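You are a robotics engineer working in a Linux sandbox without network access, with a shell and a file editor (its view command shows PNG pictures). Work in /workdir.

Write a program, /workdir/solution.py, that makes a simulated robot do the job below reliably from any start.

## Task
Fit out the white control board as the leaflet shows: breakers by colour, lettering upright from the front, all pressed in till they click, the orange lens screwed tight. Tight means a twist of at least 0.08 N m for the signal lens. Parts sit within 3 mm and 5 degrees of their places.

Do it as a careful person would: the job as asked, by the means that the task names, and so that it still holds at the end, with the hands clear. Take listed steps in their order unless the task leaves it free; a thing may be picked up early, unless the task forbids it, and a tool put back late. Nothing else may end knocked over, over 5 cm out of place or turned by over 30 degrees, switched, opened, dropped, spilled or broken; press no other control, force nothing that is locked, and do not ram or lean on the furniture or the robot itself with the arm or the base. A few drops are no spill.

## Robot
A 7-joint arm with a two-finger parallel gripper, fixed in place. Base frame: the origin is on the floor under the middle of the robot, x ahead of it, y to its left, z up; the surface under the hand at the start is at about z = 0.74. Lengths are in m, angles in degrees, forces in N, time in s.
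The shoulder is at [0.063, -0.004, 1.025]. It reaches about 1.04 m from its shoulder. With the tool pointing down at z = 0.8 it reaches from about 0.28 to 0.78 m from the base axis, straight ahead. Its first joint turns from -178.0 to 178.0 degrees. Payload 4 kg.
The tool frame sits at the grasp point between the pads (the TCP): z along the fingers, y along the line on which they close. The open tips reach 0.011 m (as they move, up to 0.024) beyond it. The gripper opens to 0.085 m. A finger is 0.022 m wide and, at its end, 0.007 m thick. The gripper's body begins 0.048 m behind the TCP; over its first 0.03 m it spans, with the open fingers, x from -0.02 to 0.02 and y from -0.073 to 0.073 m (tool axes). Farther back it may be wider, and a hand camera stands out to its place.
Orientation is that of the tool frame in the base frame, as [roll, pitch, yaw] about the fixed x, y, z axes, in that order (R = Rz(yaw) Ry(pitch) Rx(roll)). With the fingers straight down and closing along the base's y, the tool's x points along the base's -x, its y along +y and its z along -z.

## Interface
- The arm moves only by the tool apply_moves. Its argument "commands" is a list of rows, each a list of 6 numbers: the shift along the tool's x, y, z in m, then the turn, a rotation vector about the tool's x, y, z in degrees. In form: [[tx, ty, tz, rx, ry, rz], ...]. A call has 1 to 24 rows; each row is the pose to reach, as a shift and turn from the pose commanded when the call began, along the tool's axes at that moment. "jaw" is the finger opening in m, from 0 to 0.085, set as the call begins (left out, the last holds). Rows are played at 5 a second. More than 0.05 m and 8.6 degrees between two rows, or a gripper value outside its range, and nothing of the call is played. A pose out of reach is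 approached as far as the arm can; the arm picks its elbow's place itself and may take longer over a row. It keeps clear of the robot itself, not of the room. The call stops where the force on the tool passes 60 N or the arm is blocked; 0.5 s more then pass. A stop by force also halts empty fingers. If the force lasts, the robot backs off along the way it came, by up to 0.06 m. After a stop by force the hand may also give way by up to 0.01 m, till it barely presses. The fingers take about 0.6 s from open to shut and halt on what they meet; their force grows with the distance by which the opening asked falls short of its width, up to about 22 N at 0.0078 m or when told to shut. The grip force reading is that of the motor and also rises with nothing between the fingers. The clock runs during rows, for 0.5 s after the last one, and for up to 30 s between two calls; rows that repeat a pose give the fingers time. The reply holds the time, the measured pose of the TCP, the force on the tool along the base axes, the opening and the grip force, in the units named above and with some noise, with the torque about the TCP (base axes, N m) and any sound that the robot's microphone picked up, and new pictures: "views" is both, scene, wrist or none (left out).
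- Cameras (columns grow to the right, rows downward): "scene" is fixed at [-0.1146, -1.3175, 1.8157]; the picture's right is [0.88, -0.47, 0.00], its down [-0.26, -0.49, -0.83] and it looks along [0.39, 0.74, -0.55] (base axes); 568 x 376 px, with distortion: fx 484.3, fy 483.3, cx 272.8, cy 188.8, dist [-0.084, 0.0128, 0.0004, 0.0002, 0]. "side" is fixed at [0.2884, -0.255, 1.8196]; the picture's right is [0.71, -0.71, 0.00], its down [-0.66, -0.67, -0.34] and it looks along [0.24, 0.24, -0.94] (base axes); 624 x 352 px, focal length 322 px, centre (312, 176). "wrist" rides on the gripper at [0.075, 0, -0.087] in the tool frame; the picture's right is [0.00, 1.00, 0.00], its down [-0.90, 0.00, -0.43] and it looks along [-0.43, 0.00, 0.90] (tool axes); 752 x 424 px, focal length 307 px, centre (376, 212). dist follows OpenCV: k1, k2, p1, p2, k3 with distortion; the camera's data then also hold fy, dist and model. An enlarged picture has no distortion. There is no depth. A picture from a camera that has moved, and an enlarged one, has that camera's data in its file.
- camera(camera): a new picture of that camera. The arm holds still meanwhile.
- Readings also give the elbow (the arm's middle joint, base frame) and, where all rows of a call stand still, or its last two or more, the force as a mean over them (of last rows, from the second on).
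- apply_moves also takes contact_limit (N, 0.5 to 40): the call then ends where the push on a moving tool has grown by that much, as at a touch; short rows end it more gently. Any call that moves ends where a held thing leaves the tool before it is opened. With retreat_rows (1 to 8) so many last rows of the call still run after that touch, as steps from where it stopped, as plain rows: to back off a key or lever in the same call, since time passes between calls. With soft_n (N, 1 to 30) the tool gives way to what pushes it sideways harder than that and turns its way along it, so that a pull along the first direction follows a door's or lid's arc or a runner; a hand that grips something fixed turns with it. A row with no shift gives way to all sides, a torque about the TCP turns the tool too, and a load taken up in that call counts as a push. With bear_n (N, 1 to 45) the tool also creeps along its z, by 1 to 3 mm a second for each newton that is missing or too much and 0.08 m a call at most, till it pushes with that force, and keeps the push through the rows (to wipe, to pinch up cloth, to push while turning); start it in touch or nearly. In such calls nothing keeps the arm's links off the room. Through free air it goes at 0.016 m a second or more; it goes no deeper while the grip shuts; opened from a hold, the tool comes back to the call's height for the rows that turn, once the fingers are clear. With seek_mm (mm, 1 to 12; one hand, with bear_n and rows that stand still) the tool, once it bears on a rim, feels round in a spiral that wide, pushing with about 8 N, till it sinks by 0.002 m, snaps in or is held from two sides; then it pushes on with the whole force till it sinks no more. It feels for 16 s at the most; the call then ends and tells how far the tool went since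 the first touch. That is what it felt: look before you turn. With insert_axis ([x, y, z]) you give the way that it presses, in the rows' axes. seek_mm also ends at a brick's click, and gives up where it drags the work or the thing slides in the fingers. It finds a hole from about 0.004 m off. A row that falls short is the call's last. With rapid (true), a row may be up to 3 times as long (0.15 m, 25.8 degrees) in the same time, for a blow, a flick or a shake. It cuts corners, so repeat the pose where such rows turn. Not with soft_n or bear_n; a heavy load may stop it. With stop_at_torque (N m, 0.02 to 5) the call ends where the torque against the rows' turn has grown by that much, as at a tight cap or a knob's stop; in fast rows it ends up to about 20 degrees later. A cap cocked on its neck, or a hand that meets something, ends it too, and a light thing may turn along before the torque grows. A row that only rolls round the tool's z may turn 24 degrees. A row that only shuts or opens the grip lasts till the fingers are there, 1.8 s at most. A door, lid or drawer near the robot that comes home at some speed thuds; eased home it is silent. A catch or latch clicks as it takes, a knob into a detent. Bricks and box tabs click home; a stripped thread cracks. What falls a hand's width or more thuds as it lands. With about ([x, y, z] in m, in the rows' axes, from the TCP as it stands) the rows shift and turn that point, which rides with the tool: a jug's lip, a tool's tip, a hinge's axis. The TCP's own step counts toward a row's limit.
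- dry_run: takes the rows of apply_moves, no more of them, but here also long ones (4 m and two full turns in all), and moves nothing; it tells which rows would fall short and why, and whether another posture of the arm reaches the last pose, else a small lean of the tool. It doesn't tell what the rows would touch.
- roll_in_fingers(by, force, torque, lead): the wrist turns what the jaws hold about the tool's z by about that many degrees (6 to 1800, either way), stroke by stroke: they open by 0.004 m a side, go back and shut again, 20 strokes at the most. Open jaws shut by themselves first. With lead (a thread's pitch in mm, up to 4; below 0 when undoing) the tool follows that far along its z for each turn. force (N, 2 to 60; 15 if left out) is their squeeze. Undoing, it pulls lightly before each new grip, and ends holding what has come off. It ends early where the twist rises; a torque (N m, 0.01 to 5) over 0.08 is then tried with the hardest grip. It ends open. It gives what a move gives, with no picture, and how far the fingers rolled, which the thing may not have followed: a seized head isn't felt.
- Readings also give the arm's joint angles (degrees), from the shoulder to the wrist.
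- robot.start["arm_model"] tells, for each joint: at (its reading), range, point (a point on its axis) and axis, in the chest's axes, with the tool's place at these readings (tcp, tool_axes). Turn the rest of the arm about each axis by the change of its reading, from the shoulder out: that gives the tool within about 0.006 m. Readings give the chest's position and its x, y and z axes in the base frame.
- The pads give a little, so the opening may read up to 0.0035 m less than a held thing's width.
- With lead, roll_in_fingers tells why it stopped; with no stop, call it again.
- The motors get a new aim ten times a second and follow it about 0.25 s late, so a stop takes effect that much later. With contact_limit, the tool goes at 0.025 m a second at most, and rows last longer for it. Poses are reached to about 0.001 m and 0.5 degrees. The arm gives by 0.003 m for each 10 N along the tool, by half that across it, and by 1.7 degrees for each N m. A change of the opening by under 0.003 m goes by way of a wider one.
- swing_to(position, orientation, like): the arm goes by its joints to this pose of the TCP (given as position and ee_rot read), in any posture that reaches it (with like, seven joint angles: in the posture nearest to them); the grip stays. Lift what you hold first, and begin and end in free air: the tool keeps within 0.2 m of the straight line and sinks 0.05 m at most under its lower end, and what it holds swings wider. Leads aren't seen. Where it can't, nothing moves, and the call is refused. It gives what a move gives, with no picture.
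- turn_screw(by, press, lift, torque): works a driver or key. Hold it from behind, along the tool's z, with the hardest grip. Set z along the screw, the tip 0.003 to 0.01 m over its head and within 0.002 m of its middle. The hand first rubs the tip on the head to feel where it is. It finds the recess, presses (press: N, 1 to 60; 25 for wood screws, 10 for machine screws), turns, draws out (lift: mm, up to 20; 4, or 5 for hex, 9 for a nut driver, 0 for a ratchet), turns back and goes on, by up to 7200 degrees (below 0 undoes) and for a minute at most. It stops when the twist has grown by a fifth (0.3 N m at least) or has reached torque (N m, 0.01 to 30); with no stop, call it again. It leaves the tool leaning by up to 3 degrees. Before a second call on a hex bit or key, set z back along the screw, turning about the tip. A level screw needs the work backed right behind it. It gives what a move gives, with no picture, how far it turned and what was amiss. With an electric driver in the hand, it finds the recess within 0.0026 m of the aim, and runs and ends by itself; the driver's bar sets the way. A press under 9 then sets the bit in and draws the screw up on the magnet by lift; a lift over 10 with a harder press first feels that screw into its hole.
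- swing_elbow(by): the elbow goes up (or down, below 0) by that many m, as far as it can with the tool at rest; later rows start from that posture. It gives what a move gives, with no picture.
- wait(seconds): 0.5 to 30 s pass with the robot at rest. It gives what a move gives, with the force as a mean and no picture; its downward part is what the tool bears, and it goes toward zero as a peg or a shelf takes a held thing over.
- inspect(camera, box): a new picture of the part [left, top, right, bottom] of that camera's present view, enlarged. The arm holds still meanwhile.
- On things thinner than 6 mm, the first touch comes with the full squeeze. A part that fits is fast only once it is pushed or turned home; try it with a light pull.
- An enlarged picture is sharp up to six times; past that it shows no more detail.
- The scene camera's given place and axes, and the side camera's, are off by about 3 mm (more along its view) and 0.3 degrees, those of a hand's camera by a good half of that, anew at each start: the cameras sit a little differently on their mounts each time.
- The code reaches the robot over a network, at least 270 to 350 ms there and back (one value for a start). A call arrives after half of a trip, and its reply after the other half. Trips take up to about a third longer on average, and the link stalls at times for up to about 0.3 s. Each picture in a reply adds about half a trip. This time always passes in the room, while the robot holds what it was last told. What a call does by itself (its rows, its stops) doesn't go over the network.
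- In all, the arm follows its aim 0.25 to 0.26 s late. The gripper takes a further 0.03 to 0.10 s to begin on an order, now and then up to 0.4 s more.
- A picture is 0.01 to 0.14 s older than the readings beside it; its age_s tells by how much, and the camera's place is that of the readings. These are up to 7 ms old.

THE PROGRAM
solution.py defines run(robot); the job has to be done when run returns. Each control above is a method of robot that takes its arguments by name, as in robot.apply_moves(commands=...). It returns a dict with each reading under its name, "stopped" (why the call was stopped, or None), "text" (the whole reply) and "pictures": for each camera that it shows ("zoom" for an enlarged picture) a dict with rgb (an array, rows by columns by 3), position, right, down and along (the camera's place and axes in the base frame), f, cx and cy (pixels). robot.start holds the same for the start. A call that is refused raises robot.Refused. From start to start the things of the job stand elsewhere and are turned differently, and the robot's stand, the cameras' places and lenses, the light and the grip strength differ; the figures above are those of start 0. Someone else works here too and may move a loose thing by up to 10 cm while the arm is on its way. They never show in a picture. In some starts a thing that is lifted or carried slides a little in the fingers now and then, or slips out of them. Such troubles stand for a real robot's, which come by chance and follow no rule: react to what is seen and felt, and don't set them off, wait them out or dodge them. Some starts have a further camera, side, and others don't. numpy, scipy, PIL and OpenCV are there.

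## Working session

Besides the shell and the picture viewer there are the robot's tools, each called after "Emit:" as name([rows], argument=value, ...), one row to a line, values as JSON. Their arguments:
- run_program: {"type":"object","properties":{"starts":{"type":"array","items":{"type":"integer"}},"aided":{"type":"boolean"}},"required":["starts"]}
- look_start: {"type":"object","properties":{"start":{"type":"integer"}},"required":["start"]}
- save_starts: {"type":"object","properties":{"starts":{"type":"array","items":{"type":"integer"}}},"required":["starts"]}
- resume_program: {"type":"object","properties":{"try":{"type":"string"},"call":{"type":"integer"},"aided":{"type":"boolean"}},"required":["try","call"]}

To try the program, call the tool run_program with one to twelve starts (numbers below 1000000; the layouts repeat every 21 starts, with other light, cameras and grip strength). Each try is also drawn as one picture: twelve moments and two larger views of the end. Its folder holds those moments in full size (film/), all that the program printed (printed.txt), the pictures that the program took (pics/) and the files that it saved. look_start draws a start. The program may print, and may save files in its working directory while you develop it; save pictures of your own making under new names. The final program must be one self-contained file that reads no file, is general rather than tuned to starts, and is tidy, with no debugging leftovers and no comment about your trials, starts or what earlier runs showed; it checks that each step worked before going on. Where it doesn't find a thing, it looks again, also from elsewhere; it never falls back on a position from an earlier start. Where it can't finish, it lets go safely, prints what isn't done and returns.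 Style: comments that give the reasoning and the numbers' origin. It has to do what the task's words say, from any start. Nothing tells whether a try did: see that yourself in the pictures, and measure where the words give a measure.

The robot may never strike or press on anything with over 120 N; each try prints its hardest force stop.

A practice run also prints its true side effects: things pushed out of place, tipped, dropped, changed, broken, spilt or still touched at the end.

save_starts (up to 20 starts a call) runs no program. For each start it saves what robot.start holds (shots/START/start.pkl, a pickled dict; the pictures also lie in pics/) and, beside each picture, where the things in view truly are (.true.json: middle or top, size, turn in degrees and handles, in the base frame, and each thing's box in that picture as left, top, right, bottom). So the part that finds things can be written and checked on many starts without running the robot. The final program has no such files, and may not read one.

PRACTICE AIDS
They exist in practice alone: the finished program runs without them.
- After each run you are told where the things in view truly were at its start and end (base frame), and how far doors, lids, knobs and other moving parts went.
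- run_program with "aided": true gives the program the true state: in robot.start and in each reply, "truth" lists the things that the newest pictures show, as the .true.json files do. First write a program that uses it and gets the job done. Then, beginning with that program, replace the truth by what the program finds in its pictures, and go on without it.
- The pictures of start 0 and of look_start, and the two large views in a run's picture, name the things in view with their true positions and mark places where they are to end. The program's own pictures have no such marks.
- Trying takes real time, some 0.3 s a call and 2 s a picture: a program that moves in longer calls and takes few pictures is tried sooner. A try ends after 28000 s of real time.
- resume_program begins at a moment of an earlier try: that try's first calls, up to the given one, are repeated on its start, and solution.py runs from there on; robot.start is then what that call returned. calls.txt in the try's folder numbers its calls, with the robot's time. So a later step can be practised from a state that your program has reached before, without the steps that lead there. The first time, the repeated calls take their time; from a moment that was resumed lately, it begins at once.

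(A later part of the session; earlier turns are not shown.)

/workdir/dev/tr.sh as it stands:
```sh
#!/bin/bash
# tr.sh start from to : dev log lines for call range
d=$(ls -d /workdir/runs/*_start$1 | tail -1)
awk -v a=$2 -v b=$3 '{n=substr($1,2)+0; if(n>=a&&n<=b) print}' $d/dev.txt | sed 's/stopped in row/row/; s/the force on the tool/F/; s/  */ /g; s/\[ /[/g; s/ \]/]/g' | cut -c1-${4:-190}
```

```bash
cd /workdir && cat src/f_plan.py
```

```text
# ---------------------------------------------------------------- planning

# Room beside the part for each finger: when picking, in tight spots, letting go.
WIDE_GAP, NARROW_GAP, RELEASE_GAP = 7.0, 3.0, 3.5
# From this far back along the fingers, the camera looks straight at the part.
STAND_OFF = 90.0


class Grips:
    """Ways to hold a part: the tool's pose in the part's frame, the width
    between the pads, a cost that grows as the hold gets less sure, how much wider
    the part is to jaws that meet it askew, and how far the pads reach over it."""

    def __init__(self, poses, widths, costs, skews, overlaps=0.0):
        self.poses = np.reshape(poses, (-1, 4, 4))
        self.widths, self.costs, self.skews, self.overlaps = np.broadcast_arrays(
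            np.ravel(widths), costs, skews, overlaps)


def face_points(model, axis):
    """The flat of a side face in 2 mm cells. On the lens it is a strip up its
    wall, and under a breaker the end of its blade."""
    half, middle = ((6, 0, 12), (0, 0, -6)) if model.is_round else (model.half - 1, np.zeros(3))
    if model in BREAKERS and axis == 2:
        half = model.pieces[1].half + 1
    lines = [[0.0] if i == axis else np.arange(1 - half[i], half[i], 2) for i in range(3)]
    return np.array(list(itertools.product(*lines))) + middle


def all_grips(model):
    """Across every pair of faces that fits the jaws, from every side in steps of
    7.5 degrees, at every offset and depth that leaves enough on the pads."""
    rows = []
    step = 3 if model.half.max() < 20 else 7
    offsets, depths = np.meshgrid(step * np.arange(-4, 5), np.arange(7.0, 28, 2))
    offsets, depths = offsets.ravel(), depths.ravel()
    for axis, sign in itertools.product((1,) if model.is_round else range(3), (1, -1)):
        low, high = model.cloud[:, axis].min(), model.cloud[:, axis].max()
        width, y = np.round(high - low), sign * np.eye(3)[axis]
        if width > 85 - 2 * WIDE_GAP or (sign < 0 and axis < 2 and len(model.twins) > 1):
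            continue
        # Boxes are steered best by their long sides; breakers by their ends,
        # which also keeps the fingers away from their neighbours.
        awkward = 0.0 if axis == (0 if model in BREAKERS else 1) else 1.0
        face = face_points(model, axis)
        for z in about(y, np.arange(0, 360, 7.5)) @ (EX if axis == 2 else -EZ):
            x = np.cross(y, z)
            across, along = face @ x, face @ z
            tips = along.min() - 2 + depths
            on_pad = (np.abs(across - offsets[:, None]) < 11) & (along < tips[:, None])
            area = np.maximum(4.0 * on_pad.sum(1), 1)
            lever = length(on_pad @ face[:, :2] * 4 / area[:, None])
            tcps = np.outer(offsets, x) + np.outer(tips - finger_tip(width), z) + sign * y * (low + high) / 2
            costs = 250 / area + lever / 12 + np.abs(offsets) / 20 + awkward
            overlaps = 2 * (tips - on_pad @ along * 4 / area)
            usable = area >= 48
            for T, cost, overlap in zip(pose(np.c_[x, y, z], tcps[usable]), costs[usable], overlaps[usable]):
                rows.append((T, width, cost, 0.0, overlap))
                # The computer fits the jaws only one way, and when that points at the
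                # robot, no lean gains reach. Set askew, the jaws can lean; each degree
                # takes 0.7 mm more of their opening, which allows for 26.
                if model is COMPUTER and axis == 1 and cost < 2.5 and z[2] < -0.7:
                    rows += [(turned(T, about(EZ, skew), T[:3, 3] + 12 * z), width,
                              cost + 0.35 * abs(skew), round(0.7 * abs(skew)), overlap) for skew in (-26, -20, 20, 26)]
    return Grips(*map(np.array, zip(*rows)))


def rough_grips(model, plain):
    """Plain grips turned about the fingers, so that the pads meet the part's
    corners. They only serve to get it out of a gap where no plain grip fits."""
    chosen = np.nonzero(plain.skews == 0)[0][::3]
    rows = []
    for angle in (-45, -30, -15, 0, 15, 30, 45):
        T = turned(plain.poses[chosen], turn(angle * plain.poses[chosen, :3, 2]), np.zeros(3))
        across = place(inverse(T), model.cloud)[..., 1]
        T = T @ pose(p=np.outer((across.min(1) + across.max(1)) / 2, EY))
        widths = plain.widths[chosen]
        skews = 2 * np.round((np.ptp(across, axis=1) - widths) / 2)
        fits = (skews >= 0) & (widths + skews <= 85 - 2 * WIDE_GAP)
        rows.append([column[fits] for column in (
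            T, widths, plain.costs[chosen] + abs(angle) / 10, skews, plain.overlaps[chosen])])
    return Grips(*map(np.concatenate, zip(*rows)))


GRIPS = {model: all_grips(model) for model in KINDS}


def rolled(tools, widths, part, angle):
    """Tools turned so that one finger rises, about the lower edge of the part
    under the other. That brings the wrist nearer when the jaws point at the robot."""
    y = unit(tools[:, :3, 1] * [1, 1, 0])
    edge = part - np.sign(angle) * y * widths[:, None] / 2
    return turned(tools, about(np.cross(y, EZ), angle), edge)


class Site:
    """A pose of a part, where it lies (no seat) or where it is to go, with the
    tool's pose and a cost for every grip and twin. Collisions, being slow to work
    out, are added to the cost only for grips that are in the running.
    With slack, a part already in the hand may use up the margins."""

    def __init__(self, model, T, grips, obstacles, seat=None, slack=0.0):
        self.grips, self.picking, self.slack = grips, seat is None, slack
        self.upright, self.framed = T[2, 2] > 0.7, seat is not None and seat.kind == 'frame'
        self.obstacles = obstacles.near(T[:3, 3], 330)
        self.tools = (T @ model.twins)[:, None] @ grips.poses
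        self.costs = np.full(self.tools.shape[:2], np.inf)
        self.gaps = np.full(self.costs.shape, WIDE_GAP if self.picking else RELEASE_GAP)
        self.checked = np.zeros(len(grips.poses), bool)
        foot = np.r_[T[:2, 3], (model.cloud @ T[2, :3]).min() + T[2, 3]]
        rise = self.tools[..., 2, :]
        tips = rise[..., 3] + finger_tip(grips.widths) * rise[..., 2] - 11 * np.abs(rise[..., 0])
        # Leaning by more than 62 degrees, the wrist would lie on the bench.
        possible = ((rise[..., 2] < -0.47) & (np.abs(rise[..., 1]) < 0.75)
                    & (tips > foot[2] + (seat.rim - seat.foot if seat else 0) + 1 - slack))
        # Lean, roll and skew do most harm where a part has to be threaded into something.
        easy = self.picking or seat.kind == 'bench'
        twin, grip = np.nonzero(possible & (easy | (grips.skews == 0)))
        most_roll = 12 if easy else 9 if seat.kind == 'frame' else 0
        for angle in [0] + [side * size for size in (3, 5, 7, 9, 12) if size <= most_roll for side in (1, -1)]:
            tools = self.tools[twin, grip]
            if angle:
                tools = rolled(tools, grips.widths[grip], foot, angle)
            stretch = np.maximum(length(wrist_of(tools)), length(wrist_of(shifted(tools, 20 * EZ))))
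            good = stretch <= REACH + 3 * slack
            shallow = np.zeros(len(good))
            if self.picking and angle:
                # The raised finger has to reach well past the part's rounded edge.
                overlap = grips.overlaps[grip] - grips.widths[grip] * np.sin(np.radians(abs(angle)))
                good &= overlap > 7.5
                shallow = 20 / np.maximum(overlap, 1)
            good[good] = reachable(tools[good], 3 * slack)
            done, tools = (twin[good], grip[good]), tools[good]
            bend, roll, droop = wrist_joints(tools)
            self.tools[done] = tools
            self.costs[done] = ((angle_between(tools[:, :3, 2], -EZ) / (40 if easy else 24)) ** 2
                                + (2 + abs(angle) / 3) * (angle != 0) * (1 if easy else 2) + shallow[good]
                                + np.abs(roll) / 400 + np.maximum(np.abs(roll) - 135, 0) / 30
                                + np.maximum(20 - droop, 0) / 8 + np.maximum(-tools[:, 2, 0], 0)
                                + np.maximum(bend - 95, 0) / 13 + np.maximum(stretch[good] - 705, 0) / 20)
            # A degree of roll gains 5.4 mm at the most.
            left = ~good & (stretch > REACH) & (stretch < REACH + 5.4 * (most_roll + abs(angle)))
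            twin, grip = twin[left], grip[left]
            if not len(twin):
                break

    def like(self, tool, mm, degrees):
        """Which of the tool's poses are that near to a given one."""
        cosine = (np.sum(self.tools[..., :3, :3] * tool[:3, :3], (-1, -2)) - 1) / 2
        return (length(self.tools[..., :3, 3] - tool[:3, 3]) < mm) & (cosine > np.cos(np.radians(degrees)))

    def crowding(self, tools, width, gap):
        """The cost of how near the hand comes to things, on its way in and out too."""
        hand = finger_boxes(width) + hand_boxes(width + 2 * gap)
        room = self.obstacles.clearance(hand, tools)
        way = [(hand, shifted(tools, up * EZ)) for up in (15, 35, 60)]
        if self.picking:
            way += [(boxes, tools @ pose(p=-back * EZ))
                    for boxes, back in ((hand, 20), (hand, 50), (hand_boxes(85), STAND_OFF))]
        for boxes, passing in way:
            # Routes join these ways up to 50 mm higher still.
            room[~reachable(within_reach(shifted(passing, 50 * EZ)), 7)] = -np.inf
            free = room > 1 - self.slack
            room[free] = np.minimum(room[free], self.obstacles.clearance(boxes, within_reach(passing[free])))
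        return np.where(room > 1 - self.slack, 2.5 * np.maximum(1 - room / 6, 0) ** 2, np.inf)

    def check(self, indices):
        wanted = np.zeros_like(self.checked)
        wanted[indices] = True
        wanted &= ~self.checked
        self.checked |= wanted
        widths = self.grips.widths + self.grips.skews
        for width in np.unique(widths[wanted]):
            these = np.nonzero(np.isfinite(self.costs) & wanted & (widths == width))
            cost = self.crowding(self.tools[these], width, WIDE_GAP if self.picking else RELEASE_GAP)
            if self.picking:
                tight = np.nonzero(cost > 1.5)[0]
                narrow = self.crowding(self.tools[these][tight], width, NARROW_GAP) + 1.5
                better = tight[narrow < cost[tight]]
                self.gaps[these[0][better], these[1][better]] = NARROW_GAP
                cost[tight] = np.minimum(cost[tight], narrow)
            self.costs[these] += cost


class Move:
    """The cheapest grip that serves both at the start and at the end. Its cost
    is infinite if there is none under the limit."""

    def __init__(self, part, seat, start, end, limit=np.inf):
        self.part, self.seat, self.grips = part, seat, start.grips
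        while True:
            totals = start.grips.costs + start.costs.min(0) + end.costs.min(0)
            # Only a box that stands upright shows for sure which way its lettering runs.
            totals[(totals >= limit) | (end.framed and not start.upright)] = np.inf
            order = np.argsort(totals)[:120]
            best, self.cost = order[0], totals[order[0]]
            if not self or (start.checked[best] and end.checked[best]):
                break
            for site in (start, end):
                site.check(order[np.isfinite(totals[order])])
        self.own_cost = self.cost
        twin = start.costs[:, best].argmin()
        self.tool, self.grip = start.tools[twin, best], start.grips.poses[best]
        self.width, self.skew = start.grips.widths[best], start.grips.skews[best]
        self.opening = min(self.width + self.skew + 2 * start.gaps[twin, best], 85)

    def __bool__(self):
        return bool(np.isfinite(self.cost))


class Planner:
    """Chooses the next move: straight to the seat where that is easy, else by way
    of a stop to change the grip, else a neighbour out of the way."""

    # A plain move costs about 2, and one that costs under 9 is still easy.
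    PLAIN, EASY, REGRIP = 2.0, 9.0, 2.5

    def __init__(self, world):
        self.world = world
        # After trouble, a sure hold counts for more against lean and reach, and
        # poses in which the fingers have missed are shunned.
        self.caution, self.misses = 1.0, []

    def lying(self, part, *ignored, grips=None):
        site = Site(part.model, part.pose, grips or GRIPS[part.model], self.world.obstacles(part, *ignored))
        site.costs += (self.caution - 1) * site.grips.costs
        for tool, cost in self.misses:
            site.costs[site.like(tool, 10, 12)] += cost
            site.costs[site.like(tool, 25, 20)] += cost / 3
        return site

    def arriving(self, seat, *ignored, grips=None, slack=0.0):
        return Site(seat.model, self.world.board @ seat.pose, grips or GRIPS[seat.model],
                    self.world.obstacles(*ignored), seat, slack)

    def touching(self, model, T, *but, gap=1.0):
        """The loose parts that a part in that pose would come so near to."""
        return [other for other in self.world.loose() if other not in but
                and other.boxes().clearance(model.boxes, T[None], gap)[0] < gap]

    def carried(self, part):
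        """The parts that lean or lie on this one: they touch it, and are more
        askew or well above it."""
        def askew(T):
            return np.degrees(np.arccos(min(np.abs(T[2, :3]).max(), 1)))

        return [other for other in self.touching(part.model, part.pose, part, gap=2.5)
                if askew(other.pose) > max(askew(part.pose), 20) and other.model in BREAKERS
                or other.centre[2] > part.centre[2] + 15 and askew(other.pose) > 5]

    def free_holders(self, model, near, *but):
        seats = holder_seats(model) if model in BREAKERS else []
        poses = [self.world.board @ seat.pose for seat in seats]
        return [(seat, length(T[:3, 3] - near) / 400) for seat, T in zip(seats, poses)
                if not self.touching(model, T, *but, gap=4)]

    def stops(self, model, near, *but):
        """Free places to set a part down in, as (seat, cost), the cheapest first:
        empty holders, the wood beside the plate, the table in front of it."""
        spots = np.array([(x, side * y, WOOD_TOP) for x in (10, 50, 90, 130)
                          for y in (240, 290, 340) for side in (1, -1)]
                         + [(x, y, TABLE_TOP) for x in (-170, -210) for y in range(-300, 301, 100)])
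        points = place(self.world.board, spots)
        others = sum((part.boxes() for part in self.world.parts if part not in but), Boxes())
        marks = np.r_[others.corners().reshape(-1, 3), others.poses[:, :3, 3]]
        room = length((points[:, None] - marks)[..., :2]).min(1, initial=999)
        # The hand can lean furthest to all sides 400 to 650 mm from the robot.
        radius = length(points[:, :2])
        costs = np.maximum(70 - room, 0) / 15 + length(points - near) / 400 + np.maximum(radius - 650, 0) / 100
        costs[(room < length(model.half[:2]) + 15) | (radius < 380)] = np.inf
        found = self.free_holders(model, near, *but)
        for index in np.argsort(costs)[:3]:
            x, y, z = spots[index]
            for side in SIDES[:(2 if model.is_round else 4) if len(model.twins) > 1 else None]:
                upright, level = side[2, 2] > 0.5, abs(side[2, 2]) > 0.5
                # Tall ways to stand are shaky, a breaker's blade most of all; the lens rolls.
                shaky = 1.5 * max(np.ptp(model.cloud @ side[2]) / (2 * model.half.min()) - 1.3, 0)
                shaky += 9 * (model in BREAKERS and upright) + 6 * (model.is_round and not upright)
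                found += [(Seat('bench', model, x, y, z, z, about(EZ, yaw) @ side), costs[index] + shaky)
                          for yaw in range(0, 360 // len(model.twins) if level else 360, 30)]
        return sorted((entry for entry in found if np.isfinite(entry[1])), key=lambda entry: entry[1])

    def by_a_stop(self, part, start, ends, limit):
        """The first leg of the cheapest way by a stop to one of the ends, which
        are (site, further cost). It bears the cost of the whole way."""
        best = None
        for stop, cost in self.stops(part.model, part.centre, part):
            cost += self.REGRIP
            if cost + 2 * self.PLAIN > limit:
                break
            first = Move(part, stop, start, self.arriving(stop, part), limit - cost - self.PLAIN)
            if first:
                first.cost += cost
                again = self.lying(Part(part.model, self.world.board @ stop.pose, []), part)
                first.cost += min(Move(part, stop, again, end, limit - first.cost - more).cost + more
                                  for end, more in ends)
                if first:
                    best, limit = first, first.cost
        return best

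    def way(self, part, seat):
        """The best first move that gets this part on its way to the seat, or None."""
        start, end = self.lying(part), self.arriving(seat, part)
        direct = Move(part, seat, start, end)
        # Each stop that the part has made raises the bar for another.
        limit = direct.cost - 3 * part.stops
        if limit < self.EASY:
            return direct
        if not Move(part, seat, start, start):
            return None
        move = self.by_a_stop(part, start, [(end, 0.0)], limit) or direct
        if not move:
            # A part that lies very badly needs two stops, the second of them upright.
            # Failing that too, a free place and a quarter turn bring other grips into reach.
            kind = 'holder' if part.model in BREAKERS else 'bench'
            uprights = [(stop, cost) for stop, cost in self.stops(part.model, part.centre, part)
                        if stop.kind == kind and stop.pose[2, 2] > 0.5]
            ends = [(self.arriving(stop, part), cost) for stop, cost in uprights[:12:2]]
            move = (ends and self.by_a_stop(part, start, ends, np.inf)) or self.aside(part, turning=True)
        return move

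    def aside(self, part, grips=None, turning=False):
        """The cheapest move that takes a part to a free place, or None."""
        start, best, limit = self.lying(part, grips=grips), None, np.inf
        if not Move(part, None, start, start):
            return None
        for stop, cost in self.stops(part.model, part.centre):
            # A breaker left lying would have to be stood up later.
            cost += 6 * (part.model in BREAKERS and stop.kind == 'bench')
            cosines = np.diag(inverse(part.pose) @ self.world.board @ stop.pose)
            cost += 6 * (turning and np.abs(cosines).min() > 0.4)
            if cost + self.PLAIN < limit and not (grips and stop.kind == 'holder'):
                move = Move(part, stop, start, self.arriving(stop, part, grips=grips), limit - cost)
                if move:
                    best, limit = move, move.cost + cost
        return best

    def slides(self, part):
        """Ways to push a part, as (direction, spot to push through). Those come first
        that leave it easiest to reach without running it into something; a little
        chance keeps a push that has failed from being repeated."""
        world, model, rated = self.world, part.model, []
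        grips = (model.twins[:, None] @ GRIPS[model].poses).reshape(-1, 4, 4)[::7]

        def stretch(T):
            tools = T @ grips
            return length(wrist_of(tools[tools[:, 2, 2] < -0.7])).min(initial=np.inf)

        most = max(stretch(part.pose), REACH)
        for angle, side in itertools.product(range(0, 360, 30), (0,) if model.is_round else (0, 1, -1)):
            way, left = about(EZ, angle).T[:2]
            spot = part.centre + 0.6 * side * (model.cloud @ (left @ part.pose[:3, :3])).max() * left
            # Pushed near one end, it goes less far and turns by some 30 degrees.
            after = shifted(turned(part.pose, about(EZ, -30 * side), part.centre), (25 if side else 40) * way)
            if stretch(after) < most:
                blocked = world.obstacles(part).clearance(model.boxes, shifted(after, 3 * EZ)[None])[0] < 0
                rated.append((stretch(after) + 80 * blocked + world.rng.uniform(0, 20), way, spot))
        return [entry[1:] for entry in sorted(rated, key=lambda entry: entry[0])]

    def adjust(self, move):
        """The same move with the newest poses, by the best grip near the one
        planned. It fails if that has become much worse."""
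        part = move.part
        start = self.lying(part, grips=move.grips)
        start.costs[~start.like(move.tool, 20, 16)] = np.inf
        return Move(part, move.seat, start, self.arriving(move.seat, part, grips=move.grips), move.own_cost + 3)

    def next_move(self, seat):
        """The move that brings this seat's filling on, or None if no grip serves."""
        parts = [part for part in self.world.loose() if part.model is seat.model]
        home = self.world.board @ seat.pose
        blockers = self.touching(seat.model, home)
        if not blockers:
            # Parts that stand straight and clear of others go first.
            parts.sort(key=lambda part: (part.stops == 0, round(1 - part.pose[2, 2], 2)
                                         + length(part.centre - home[:3, 3]) / 1000))
            for part in parts:
                move = not self.carried(part) and self.way(part, seat)
                if move:
                    return move
            blockers = [other for part in parts for other in self.carried(part)]
            # Clearing its neighbours away is of no use to a part that is out of reach.
            in_reach = [part.pose for part in parts if np.isfinite(self.lying(part).costs).any()]
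            for gap, T in itertools.product((12, 45), in_reach + [home]) if in_reach else ():
                blockers += self.touching(seat.model, T, *parts, *blockers, gap=gap)
        for other in blockers:
            move = self.way(other, seat) if other in parts else self.aside(other)
            if move:
                return move
        in_seat = self.touching(seat.model, home)
        for part in parts if not in_seat else ():
            move = self.way(part, seat)
            if move:
                return move
        for part in in_seat or parts:
            move = self.aside(part, rough_grips(part.model, GRIPS[part.model]))
            if move:
                return move
        return None
```

```bash
cd /workdir && cat src/g_hand.py
```

```text
# ------------------------------------------------------------- the handling

# The held part is measured with its foot this far above the rim.
HOVER = 14.0
# The lens takes two turns of 3 mm from where it first sits on its thread.
THREAD_LEAD, THREAD_DEPTH, THREAD_TURN = 3.0, 7.0, 720.0
# Nearly twice the 0.08 N m asked, since readings are noisy by 0.02.
TIGHT = 0.15


def held_pose(model, expected, view, world, doubt):
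    """Where a part is between the pads, which fix three of its six freedoms. One
    picture hardly tells depth, so the pose that asks for the least slide is
    favoured: none, then straight down, then any. Doubt takes that favour away."""
    fingers = finger_boxes(view.opening).at(view.tool)
    labels = view.scenery.copy()
    for part in world.parts:
        view.fill(labels, place(part.pose, part.model.pieces[0].cloud), part.model.pieces[0].colour)
    # Here the fingers are the background, not something that hides the part.
    labels[view.fingers > 0] = COLOUR['black']
    view.fingers[:] = 0
    R = view.tool[:3, :3]
    axes = np.kron(np.eye(2), R)

    def score(poses):
        return evidence(model, poses, [(view, labels)])[0] / (model.weights.sum() / 4)

    def judge(rough, sigmas, reaches, credit):
        T, share = refine(model, rough, axes @ firm(*sigmas) @ axes.T, [view], fingers, reaches)
        return score(T[None])[0] + 2 * share + credit * (1 - doubt), T

    down = unit(R[:, ::2] @ -R[2, ::2])
    sunk = shifted(expected, np.arange(-3, 16, 0.5)[:, None] * down)
    sunk = sunk[score(sunk).argmax()]
    askew, _ = climb(np.array([expected, sunk]), score, world.rng, np.array([4, 0, 4, 0, 10, 0]), R)
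    near, far = (1.5, 1, 0.7, 0.7), (3, 2, 1.5, 1, 0.7, 0.7)
    results = [judge(expected, (0.2, 0.3, 0.6, 0.5, 0.5, 0.5), near, 1.0),
               judge(sunk, (0.3, 0.3, 3, 0.5, 0.7, 0.5), far, 0.65)]
    results += [judge(rough, (4, 0.4, 4, 0.7, 8, 0.7), far, 0.0) for rough in (expected, askew)]
    for rough in expected @ BLADE_TURNS if doubt and model in BREAKERS else ():
        if abs(np.ptp(place(rough, model.cloud) @ R[:, 1]) - view.opening) < 3:
            results.append(judge(rough, (2, 0.3, 2, 0.5, 2, 0.5), far, 0.5))
    return max(results, key=lambda result: result[0])[1]


class Hand:
    """Moves of the hand that know about the bench and about the part held."""

    def __init__(self, arm, world, mount, tint):
        self.arm, self.world, self.mount, self.tint = arm, world, mount, tint
        self.planner = Planner(world)
        self.part, self.grip, self.width, self.skew = None, None, 0.0, 0.0
        # How far the lens has been turned since it was set on its socket.
        self.wound = 0.0

    def view(self):
        """The picture that came with the last move."""
        arm = self.arm
        view = View(arm.reply['pictures']['wrist'], arm.pose, arm.opening, self.mount)
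        view.settle(self.world.board, self.world.leaflet, self.tint)
        return view

    def held(self):
        """Where the part in the fingers is."""
        return self.arm.pose @ inverse(self.grip)

    def height(self, seat):
        """How far the lowest point of the part held is above its place in the seat."""
        return place(self.held(), self.part.model.cloud)[:, 2].min() - self.world.board[2, 3] - seat.foot

    def holds_well(self):
        """The pads give up to 3.5 mm; a part caught askew holds them further apart."""
        return -4.5 < self.arm.opening - self.width < 2.5 + self.skew

    def check_hold(self):
        if self.part and not self.holds_well():
            raise Trouble('the fingers are %.0f mm apart, not %.0f' % (self.arm.opening, self.width))

    # Through the air

    def route(self, goal, opening):
        """Rows that go up, across above the tallest thing, and down; the way across
        is drawn up and back as far as the leaflet demands. Empty if none is free."""
        arm, world = self.arm, self.world
        load = hand_boxes(max(opening, arm.opening))
        if self.part:
            load += self.part.model.boxes.at(inverse(self.grip))
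        level = max([part.boxes().corners()[..., 2].max() for part in world.parts] + [world.board[2, 3] + 30])
        things = world.leaflet + Boxes(pose(p=(level - 50) * EZ), (2000, 2000, 50))
        ends = [within_reach(shifted(T, max(level + 14 - load.at(T).corners()[..., 2].min(), 0) * EZ))
                for T in (arm.aim, goal)]
        wanted = things.clearance(load, np.array(ends), 20).min() - 2
        best = (0.5, None)
        for up, back in sorted(itertools.product((0, 30, 80, 160, 280), (0, 50, 110, 200)), key=sum):
            vias = [within_reach(shifted(T, (-min(back, max(T[0, 3] - 400, 0)), 0, up))) for T in ends]
            stations, path = [ends[0]] + vias * bool(up or back) + [ends[1]], []
            for A, B in zip(stations, stations[1:]):
                path += list(within_reach(line(A, B, wrist_joints(A)[1])))
            path = np.array(path)
            halfway = pose(path[:, :3, :3], (path + np.r_[ends[0][None], path[:-1]])[:, :3, 3] / 2)
            room = things.clearance(load, np.r_[path, halfway], 20).min()
            if room > best[0] and reachable(path, 8).all():
                best = (room, path)
                if room >= wanted:
                    break
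        if best[1] is None:
            return []
        # Rows cut corners, so the hand pauses where it turns from or to a plumb line.
        rise = list(line(arm.aim, ends[0])) + [ends[0]] if difference(arm.aim, ends[0])[0] > 1 else []
        fall = [ends[1]] + list(line(ends[1], goal)) if difference(ends[1], goal)[0] > 1 else []
        return rise + list(best[1]) + fall

    def travel(self, goal, jaw=None, picture=False):
        """Go there; if the arm's posture is in the way, by way of a plain one."""
        arm = self.arm
        goal = within_reach(goal)
        if not reachable(goal, 8):
            raise Trouble('the wrist cannot bend that way')
        for second_try in (False, True):
            if second_try or arm.twisted() > 80:
                arm.unwind()
            path = self.route(goal, jaw or 0)
            stopped = arm.play(path, hold=2, jaw=jaw, picture=picture) if path else 'no way within reach'
            if stopped and 'reach' not in stopped:
                raise Trouble(stopped)
            self.check_hold()
            if not stopped and difference(arm.pose, goal)[0] < 8:
                arm.take_bearing()
                return
        raise Trouble(stopped or 'the hand did not get there')

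    def look_from(self, goal):
        self.travel(goal, jaw=85, picture=True)
        return self.view()

    def let_go(self):
        """Open a little, and make sure of that."""
        arm = self.arm
        opening = min(max(arm.opening, self.width) + 2 * RELEASE_GAP, 85)
        for _ in range(3):
            arm.set_jaw(opening)
            if arm.opening > opening - 2.5:
                break
        self.part = None

    def leave(self, T):
        """Let go of the part held, which is then in that pose, and rise from it."""
        part = self.part
        self.let_go()
        part.pose, part.views = T, []
        self.world.parts.append(part)
        self.rise()

    def rise(self, by=45.0):
        self.arm.move(within_reach(shifted(self.arm.aim, by * EZ)))

    # Picking

    def pick(self, move):
        """From the stand-off down to the part, feeling the way, and shut the fingers."""
        arm = self.arm
        self.width, self.skew = move.width, move.skew
        stopped = arm.move(within_reach(move.tool @ pose(p=-50 * EZ)), step=20, jaw=move.opening)
        for back in (28, 0):
            if not stopped:
                arm.take_bearing()
                stopped = arm.move(within_reach(move.tool @ pose(p=-back * EZ)), step=4.5, contact_limit=6)
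        short = difference(arm.pose, move.tool)[0]
        if stopped and short > 2.5:
            fault = 'the fingers met something %.0f mm short of the grip' % short
        else:
            # 8 mm short of the width is the full squeeze.
            arm.set_jaw(move.width - 12)
            fault = not self.holds_well() and 'the fingers shut to %.0f mm, not %.0f' % (arm.opening, move.width)
        if fault:
            self.planner.misses.append((move.tool, 1.5))
            arm.set_jaw(max(move.opening, arm.opening + RELEASE_GAP))
            arm.move(within_reach(arm.aim @ pose(p=-25 * EZ)))
            raise Trouble(fault)
        # The pads square and centre the part, so only a miss along them stays in the
        # grip. If they stand a millimetre wide, it has wedged between them as it lay.
        grip = inverse(move.part.pose) @ move.tool if arm.opening > move.width + 0.6 else move.grip
        miss = (inverse(move.tool) @ arm.pose)[:3, 3] * [1, 0, 1]
        self.part, self.grip = move.part, grip @ pose(p=miss)
        self.world.parts.remove(move.part)

    def hook(self, part):
        """A tool pose with the shut fingertips just behind a part, and the way to
        push it from there: the most promising slide for which the hand has room."""
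        world, hand = self.world, hand_boxes(0)
        yaw = bearing(SHOULDER - part.centre)
        for (way, spot), lean in itertools.product(self.planner.slides(part), range(0, 55, 9)):
            tips = spot - np.arange(10, 90, 2)[:, None] * way
            tips[:, 2] = np.maximum(world.floor(tips) + 3 + 11 * np.sin(np.radians(lean)), part.centre[2] - 6)
            tools = pose(tool_down(yaw, -lean), tips) @ pose(p=-finger_tip(0) * EZ)
            tool = tools[np.argmax(part.boxes().clearance(hand, tools) > 4)]
            passes = shifted(tool, np.array([0 * way, 20 * way, 30 * EZ]))
            if reachable(passes).all() and world.obstacles(part).clearance(hand, passes).min() > 1:
                return tool, way
        raise Trouble('neither a grip nor a fingertip reaches it')

    def slide(self, part):
        """Push a part that no grip reaches some 40 mm along the bench."""
        arm = self.arm
        tool, way = self.hook(part)
        self.travel(shifted(tool, 30 * EZ), jaw=0)
        if not self.push(line(arm.aim, tool, step=4), 6):
            self.push(within_reach(line(arm.aim, shifted(tool, 45 * way), step=3)), 8)
            arm.move(within_reach(shifted(arm.aim, -4 * way)))

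    # Placing

    def home(self, seat):
        """The tool's pose that puts the part, as it is held, into the seat."""
        if seat.kind == 'socket':
            stroke = self.stroke(self.grip, seat.foot + THREAD_DEPTH)
            if not len(stroke):
                raise Trouble('it is held so that it cannot be turned')
            return shifted(stroke[0], -THREAD_DEPTH * EZ)
        site = self.planner.arriving(seat, grips=Grips(self.grip, self.width, 0, self.skew), slack=1.5)
        site.check([0])
        costs = site.costs[:, 0] + [difference(T, self.arm.aim)[1] / 200 for T in site.tools[:, 0]]
        if np.isinf(costs.min()):
            raise Trouble('it is held so that the hand would be in the way')
        return site.tools[costs.argmin(), 0]

    def bring(self, seat, doubt):
        """Hover over the seat with the hold freshly measured; returns home."""
        home = self.home(seat)
        for _ in range(3):
            self.travel(shifted(home, (seat.rim - seat.foot + HOVER) * EZ), picture=True)
            self.grip = inverse(held_pose(self.part.model, self.held(), self.view(), self.world, doubt)) @ self.arm.pose
            before, home = home, self.home(seat)
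            shift, twist = difference(before, home)
            if shift < 6 and twist < 8:
                return home
        raise Trouble('it keeps moving in the fingers')

    def push(self, path, limit):
        """Go along the path till the push has grown to limit. True at a touch."""
        stopped = self.arm.play(path, contact_limit=limit)
        if stopped and 'force' not in stopped:
            raise Trouble(stopped)
        self.check_hold()
        return bool(stopped)

    def lower(self, seat, home, limit):
        """Line up in steps just over the rim, then sink slowly till the push reaches
        limit: a stop comes 0.25 s late, which at 2 mm a row is some 5 N more."""
        arm = self.arm
        arm.sounds.clear()
        for above in (9, 5.5, 3.5, 2.5, 1.5):
            if self.push(line(arm.aim, shifted(home, (seat.rim - seat.foot + above) * EZ), step=3), limit):
                return
            arm.take_bearing()
            if above < 6 and length(arm.pose[:2, 3] - home[:2, 3]) < (2 if seat.kind == 'bench' else 0.35):
                break
        if not self.push(line(arm.aim, shifted(home, -7 * EZ), step=2), limit):
            self.bear_down(limit)

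    def bear_down(self, limit):
        self.push(line(self.arm.aim, shifted(self.arm.aim, -14 * EZ), step=1.5), limit)

    def feel_in(self):
        """Let the robot feel round for the opening, pressing plumb."""
        arm = self.arm
        arm.play([arm.aim], hold=2, bear_n=10, seek_mm=4, insert_axis=(-arm.aim[2, :3]).tolist())
        arm.aim = arm.pose
        self.check_hold()

    def insert(self, seat):
        """Put the part into a frame, slot or holder. True if it clicked; False if
        it is in but didn't. Parts click at 4 to 5 N; a rim takes 15 N before the
        part tips in the fingers."""
        arm = self.arm
        for doubt in (0.0, 0.5, 1.0):
            self.lower(seat, self.bring(seat, doubt), 4 if seat.kind == 'holder' else 8)
            if not arm.heard('snap') and self.height(seat) > 3:
                self.feel_in()
            if not arm.heard('snap') and self.height(seat) < 3 and seat.kind != 'holder':
                self.bear_down(14)
            # Where the reach made the hand tilt the part, only one edge can go home.
            tilted = angle_between(self.held()[:3, 2], EZ) > 2.5
            if arm.heard('snap') or (self.height(seat) < 3 and (seat.kind == 'holder' or tilted or doubt)):
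                return arm.heard('snap')
            print('  it stopped %.1f mm short without a click; lifting it to measure again' % self.height(seat))
        raise Trouble('it does not go in')

    def set_down(self, seat):
        home = self.home(seat)
        self.travel(shifted(home, 25 * EZ))
        self.lower(seat, home, 3)

    def put_back(self):
        """Set the part held down in a free place, as it is held; failing that, lower
        it on to whatever is under it."""
        grips = Grips(self.grip, self.width, 0, self.skew)
        choices = []
        for stop, cost in self.planner.stops(self.part.model, self.held()[:3, 3]):
            if stop.kind == 'bench':
                site = self.planner.arriving(stop, grips=grips, slack=1.5)
                site.check([0])
                choices.append((cost + site.costs.min(), stop))
        cost, stop = min(choices, key=lambda choice: choice[0], default=(np.inf, None))
        # However badly it is held by now, it has to be carried down.
        self.skew = max(self.skew, self.arm.opening - self.width)
        try:
            if np.isinf(cost):
                raise Trouble('no free place suits the way it is held')
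            self.set_down(stop)
        except (Trouble, self.arm.robot.Refused) as trouble:
            print('  trouble:', trouble)
            depth = self.held()[2, 3] - self.world.board[2, 3] - TABLE_TOP
            self.arm.move(within_reach(shifted(self.arm.aim, -depth * EZ)), step=3, contact_limit=3)
        self.leave(self.held())

    def press(self, part):
        """Press on the middle of a part with the shut fingertips. True if it clicks."""
        arm, model = self.arm, part.model
        top = place(part.pose, model.top * EZ[None])[0]
        outward = np.cross(-EZ, unit(top * [1, 1, 0]))
        heading = bearing(part.pose[:, 0])
        tools = np.array([pose(about(outward, lean) @ tool_down(heading + yaw), top) @ pose(p=-finger_tip(0) * EZ)
                          for lean in range(0, 31, 3) for yaw in (0, 180, 90, 270)])
        good = (reachable(shifted(tools, 15 * EZ)) & reachable(shifted(tools, -10 * EZ))
                & (self.world.obstacles(part).clearance(hand_boxes(0), shifted(tools, -2 * EZ)) > 1))
        if not good.any():
            raise Trouble('the fingertips cannot get at it')
        tool = tools[good.argmax()]
        self.travel(shifted(tool, 22 * EZ), jaw=0)
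        arm.sounds.clear()
        self.push(line(arm.aim, shifted(tool, -16 * EZ), step=2), 18)
        self.rise(30)
        return arm.heard('snap') and not arm.heard('pop')

    # Screwing

    def set_on_socket(self, seat):
        for doubt in (0.0, 0.5, 1.0):
            self.lower(seat, self.bring(seat, doubt), 3)
            if self.height(seat) > THREAD_DEPTH + 2.5:
                self.feel_in()
            if self.height(seat) < THREAD_DEPTH + 2.5:
                self.wound = 0.0
                return
            print('  it stopped %.1f mm high; lifting it to measure again' % (self.height(seat) - THREAD_DEPTH))
        raise Trouble('it does not go over the socket')

    def stroke(self, grip, foot):
        """The longest run of tool poses, 8 degrees apart and clockwise from above,
        that the hand can go through round the socket with that grip on the lens."""
        world = self.world
        lens = world.board @ pose(about(EZ, -np.arange(0, 360, 8.0)), (*SOCKET, foot - LENS.foot))
        tools = lens @ grip
        others = world.obstacles(*[part for part in world.parts if part.model is LENS])
        room = others.clearance(hand_boxes(2 * (LENS.half[0] + RELEASE_GAP)), shifted(tools, -2 * EZ))
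        good = (room > 1) & reachable(tools) & reachable(shifted(tools, 10 * EZ), 3)
        runs = [list(run) for ok, run in itertools.groupby(range(2 * len(good)), lambda i: good[i % len(good)]) if ok]
        return tools[np.array(max(runs, key=len, default=[]), int)[:len(good)] % len(good)]

    def grip_lens(self, lens, foot):
        """Grip the lens on its socket, with the wrist wound back and as upright as
        the arm's reach allows a stroke of 80 degrees."""
        arm = self.arm
        self.width, self.skew = 2 * LENS.half[0], 0.0
        grips = [pose(about(EY, pitch) @ TOOL_DOWN, (0, 0, LENS.foot + 6.5 + 11 * np.sin(np.radians(abs(pitch)))))
                 @ pose(p=-finger_tip(self.width) * EZ) for size in range(0, 33, 4) for pitch in (size, -size)]
        grip = next((grip for grip in grips if len(self.stroke(grip, foot)) > 10), None)
        if grip is None:
            raise Trouble('the hand has no room to turn it')
        stroke = self.stroke(grip, foot)
        here = np.argmin([difference(T, arm.aim)[1] for T in stroke])
        shift, twist = difference(stroke[here], arm.aim)
        if self.part:
            self.let_go()
        if shift < 15 and twist < 7:
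            # Leaning as before, the open fingers go back round the lens.
            stopped = arm.play([T for A, B in zip([arm.aim, *stroke[here:0:-1]], stroke[here::-1])
                                for T in line(A, B)], hold=1)
        else:
            self.rise(40)
            self.travel(shifted(stroke[0], 40 * EZ), jaw=self.width + 2 * RELEASE_GAP)
            stopped = arm.move(stroke[0], step=4, contact_limit=6)
        if stopped:
            raise Trouble(stopped)
        arm.set_jaw(self.width - 12)
        self.part, self.grip = lens, grip
        self.check_hold()

    def twist(self):
        """The torque with which the lens resists being screwed on, about its axis."""
        arm = self.arm
        lever = (arm.pose[:3, 3] - place(self.world.board, np.array([[*SOCKET, 0]]))[0]) / 1000
        return arm.reply['moment'][2] + np.cross(lever, arm.force)[2]

    def wind(self, seat, angles, **options):
        """Turn the lens through these angles, following its thread with a light push
        from a millimetre of the arm's give. True if the twist ends that early."""
        arm = self.arm
        level = pose(arm.aim[:3, :3], np.r_[arm.aim[:2, 3], arm.pose[2, 3] - 1])
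        path = shifted(turned(level, about(EZ, -angles), (self.world.board @ seat.pose)[:3, 3]),
                       -np.outer(THREAD_LEAD * angles / 360, EZ))
        stopped = arm.play(path, **options)
        self.check_hold()
        self.wound += angles[np.argmin([difference(T, arm.pose)[1] for T in path])]
        return bool(stopped)

    def is_tight(self, seat):
        """Turn on by half degrees. True once the twist holds with the hand at rest."""
        arm = self.arm
        for angle in [0] + [0.5] * 16:
            arm.play([turned(arm.aim, about(EZ, -angle), (self.world.board @ seat.pose)[:3, 3])], hold=3)
            self.check_hold()
            if self.twist() > TIGHT:
                return True
        return False

    def screw(self, seat, lens):
        """Turn the lens on its socket, stroke by stroke, till it is tight."""
        if not self.part:
            self.grip_lens(lens, seat.foot + max(THREAD_DEPTH - THREAD_LEAD * self.wound / 360, 1))
        limit, jams = self.wound + 2 * THREAD_TURN, 0
        while self.wound < limit and jams < 3:
            stroke = self.stroke(self.grip, seat.foot + self.height(seat))
            left = 8 * (len(stroke) - 1 - np.argmin([difference(T, self.arm.aim)[1] for T in stroke] or [0]))
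            # A stop comes 0.25 s late and the seat is stiff, so the end is met slowly.
            angles = [0.0]
            while angles[-1] < left:
                angles.append(angles[-1] + np.clip(abs(self.wound + angles[-1] - THREAD_TURN - 20) / 25, 1, 8))
            if left > 0 and self.wind(seat, np.minimum(angles[1:], left), stop_at_torque=TIGHT):
                if self.wound > THREAD_TURN - 200 or self.height(seat) < 2:
                    if self.is_tight(seat):
                        return
                    continue
                # Stiff so early, it is cocked: ease it off and let it settle.
                jams += 1
                self.wind(seat, -np.arange(5.0, 21, 5))
            self.grip_lens(lens, seat.foot + max(self.height(seat), 0))
        raise Trouble('it jams on its thread' if jams > 2 else 'it does not come tight')
```

```bash
cd /workdir && bash dev/tr.sh 107 240 275 200; cat runs/027_start107/printed.txt | tail -30 | cut -c1-160
```

```text
[240 610] refit speed controller True [-0. -0.1 0.1 0.1 -0.1 -0.1] 3 [2.61, 0.92, 0.87, 0.0] at [-111.2 414.7 -2.5] tilt 27
[240 610] speed controller for the frame at (-34, 122)
[244 618] picked cost 2.4 w 34/48 lean 27 open 33.9 miss [0.4 -0.5 0.3 0.2 -0.1 -0.1] F [0. -0.1 0.1] j [57. 56. -0. 74. 28. 62. -37.]
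[249 626] trouble: DEV drop speed controller at [-69. 269. 122.]
[252 631] refit orange breaker True [0. -1.1 -0. -0. 0. -0.3] 1 [2.89, 0.75, 1.0, 0.45] at [-68. 234.5 15.] tilt 0
[252 631] agree orange breaker 1.08 
[252 631] agree orange breaker 1.01 
[252 631] refit orange breaker True [0.2 0.7 0.3 -2.5 1.1 0.8] 1 [1.8, 0.59, 0.67, 0.0] at [-67.7 316. 15.5] tilt 3
[252 631] agree green breaker -0.63 
[252 631] refit green breaker False [0. 0. 0. 0. 0. 0.] 2 [0.31, 0.16, 0.19, 0.34] at [-68. 275.2 15.1] tilt 0
[253 637] agree orange breaker 0.38 
[253 637] agree orange breaker 0.38 
[253 637] refit orange breaker False [0. 0. 0. 0. 0. 0.] 1 [0.79, 0.31, 0.24, 0.45] at [-68. 234.5 15.] tilt 0
[253 637] refit orange breaker True [0. -0.2 -0.4 -2.2 -0.7 -0.6] 2 [2.62, 0.93, 1.0, 0.0] at [-67.7 315.8 15.1] tilt 5
[257 666] found speed controller [-73. 269.4 28.8] tilt 23 2
[262 685] agree speed controller 0.64 
[262 685] refit speed controller True [12.1 14.6 -20.9 35.5 36.6 169.6] 1 [1.18, 0.41, 0.88, -0.8] at [-61. 284. 7.9] tilt 11
[263 689] agree orange breaker -0.80 
[263 689] refit orange breaker False [0. 0. 0. 0. 0. 0.] 1 [0.98, 0.22, 0.65, 0.25] at [-68. 234.5 15.] tilt 0
[263 689] agree speed controller -1.01 
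[263 689] refit speed controller True [-2.9 -18.3 19.4 5.3 1.5 -4.1] 1 [2.19, 0.56, 0.83, -0.15] at [-63.9 265.7 27.4] tilt 8
[263 689] found orange breaker [-67.7 234.6 15.] tilt 0 2
[265 696] found green breaker [-68. 275.1 15.] tilt 0 1
[266 700] refit speed controller True [-20.1 -6.7 -25.4 -11.7 -5.2 -176.9] 1 [1.7, 0.44, 0.84, -0.55] at [-84. 259. 2.] tilt 0
[267 702] agree orange breaker 0.86 
[267 702] refit orange breaker False [0. 0. 0. 0. 0. 0.] 2 [1.37, 0.36, 0.46, 0.45] at [-67.7 234.6 15.] tilt 0
[267 702] agree green breaker -0.53 
[267 702] refit green breaker False [0. 0. 0. 0. 0. 0.] 1 [0.99, 0.19, 0.82, 0.25] at [-68. 275.1 15.] tilt 0
[267 702] refit speed controller False [0. 0. 0. 0. 0. 0.] 1 [1.32, 0.24, 0.74, -0.55] at [-84. 259. 2.] tilt 0
[267 702] trouble: the speed controller is not where it was
[270 709] refit orange breaker True [-0.1 -0. -0. -0.1 0. 0.1] 3 [2.91, 0.73, 0.99, 0.45] at [-67.8 234.6 15.] tilt 0
[271 714] agree orange breaker 0.55 
[271 714] agree orange breaker 0.55 
[271 714] refit orange breaker False [0. 0. 0. 0. 0. 0.] 3 [0.84, 0.31, 0.28, 0.45] at [-67.8 234.6 15.] tilt 0
[274 735] found speed controller [30.8 -110.6 34.5] tilt 0 1
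[275 741] agree speed controller 0.45 
[275 741] refit speed controller False [0. 0. 0. 0. 0. 0.] 1 [0.94, 0.43, 0.33, 0.25] at [30.8 -110.6 34.5] tilt 0
  trouble: the fingers met something 10 mm short of the grip
  trouble: the signal lens is not where it was
  trouble: the speed controller is not where it was
Not done: speed controller for the frame at (32, -122)
calls 332 sim 888 real 1159 cpu 121
```

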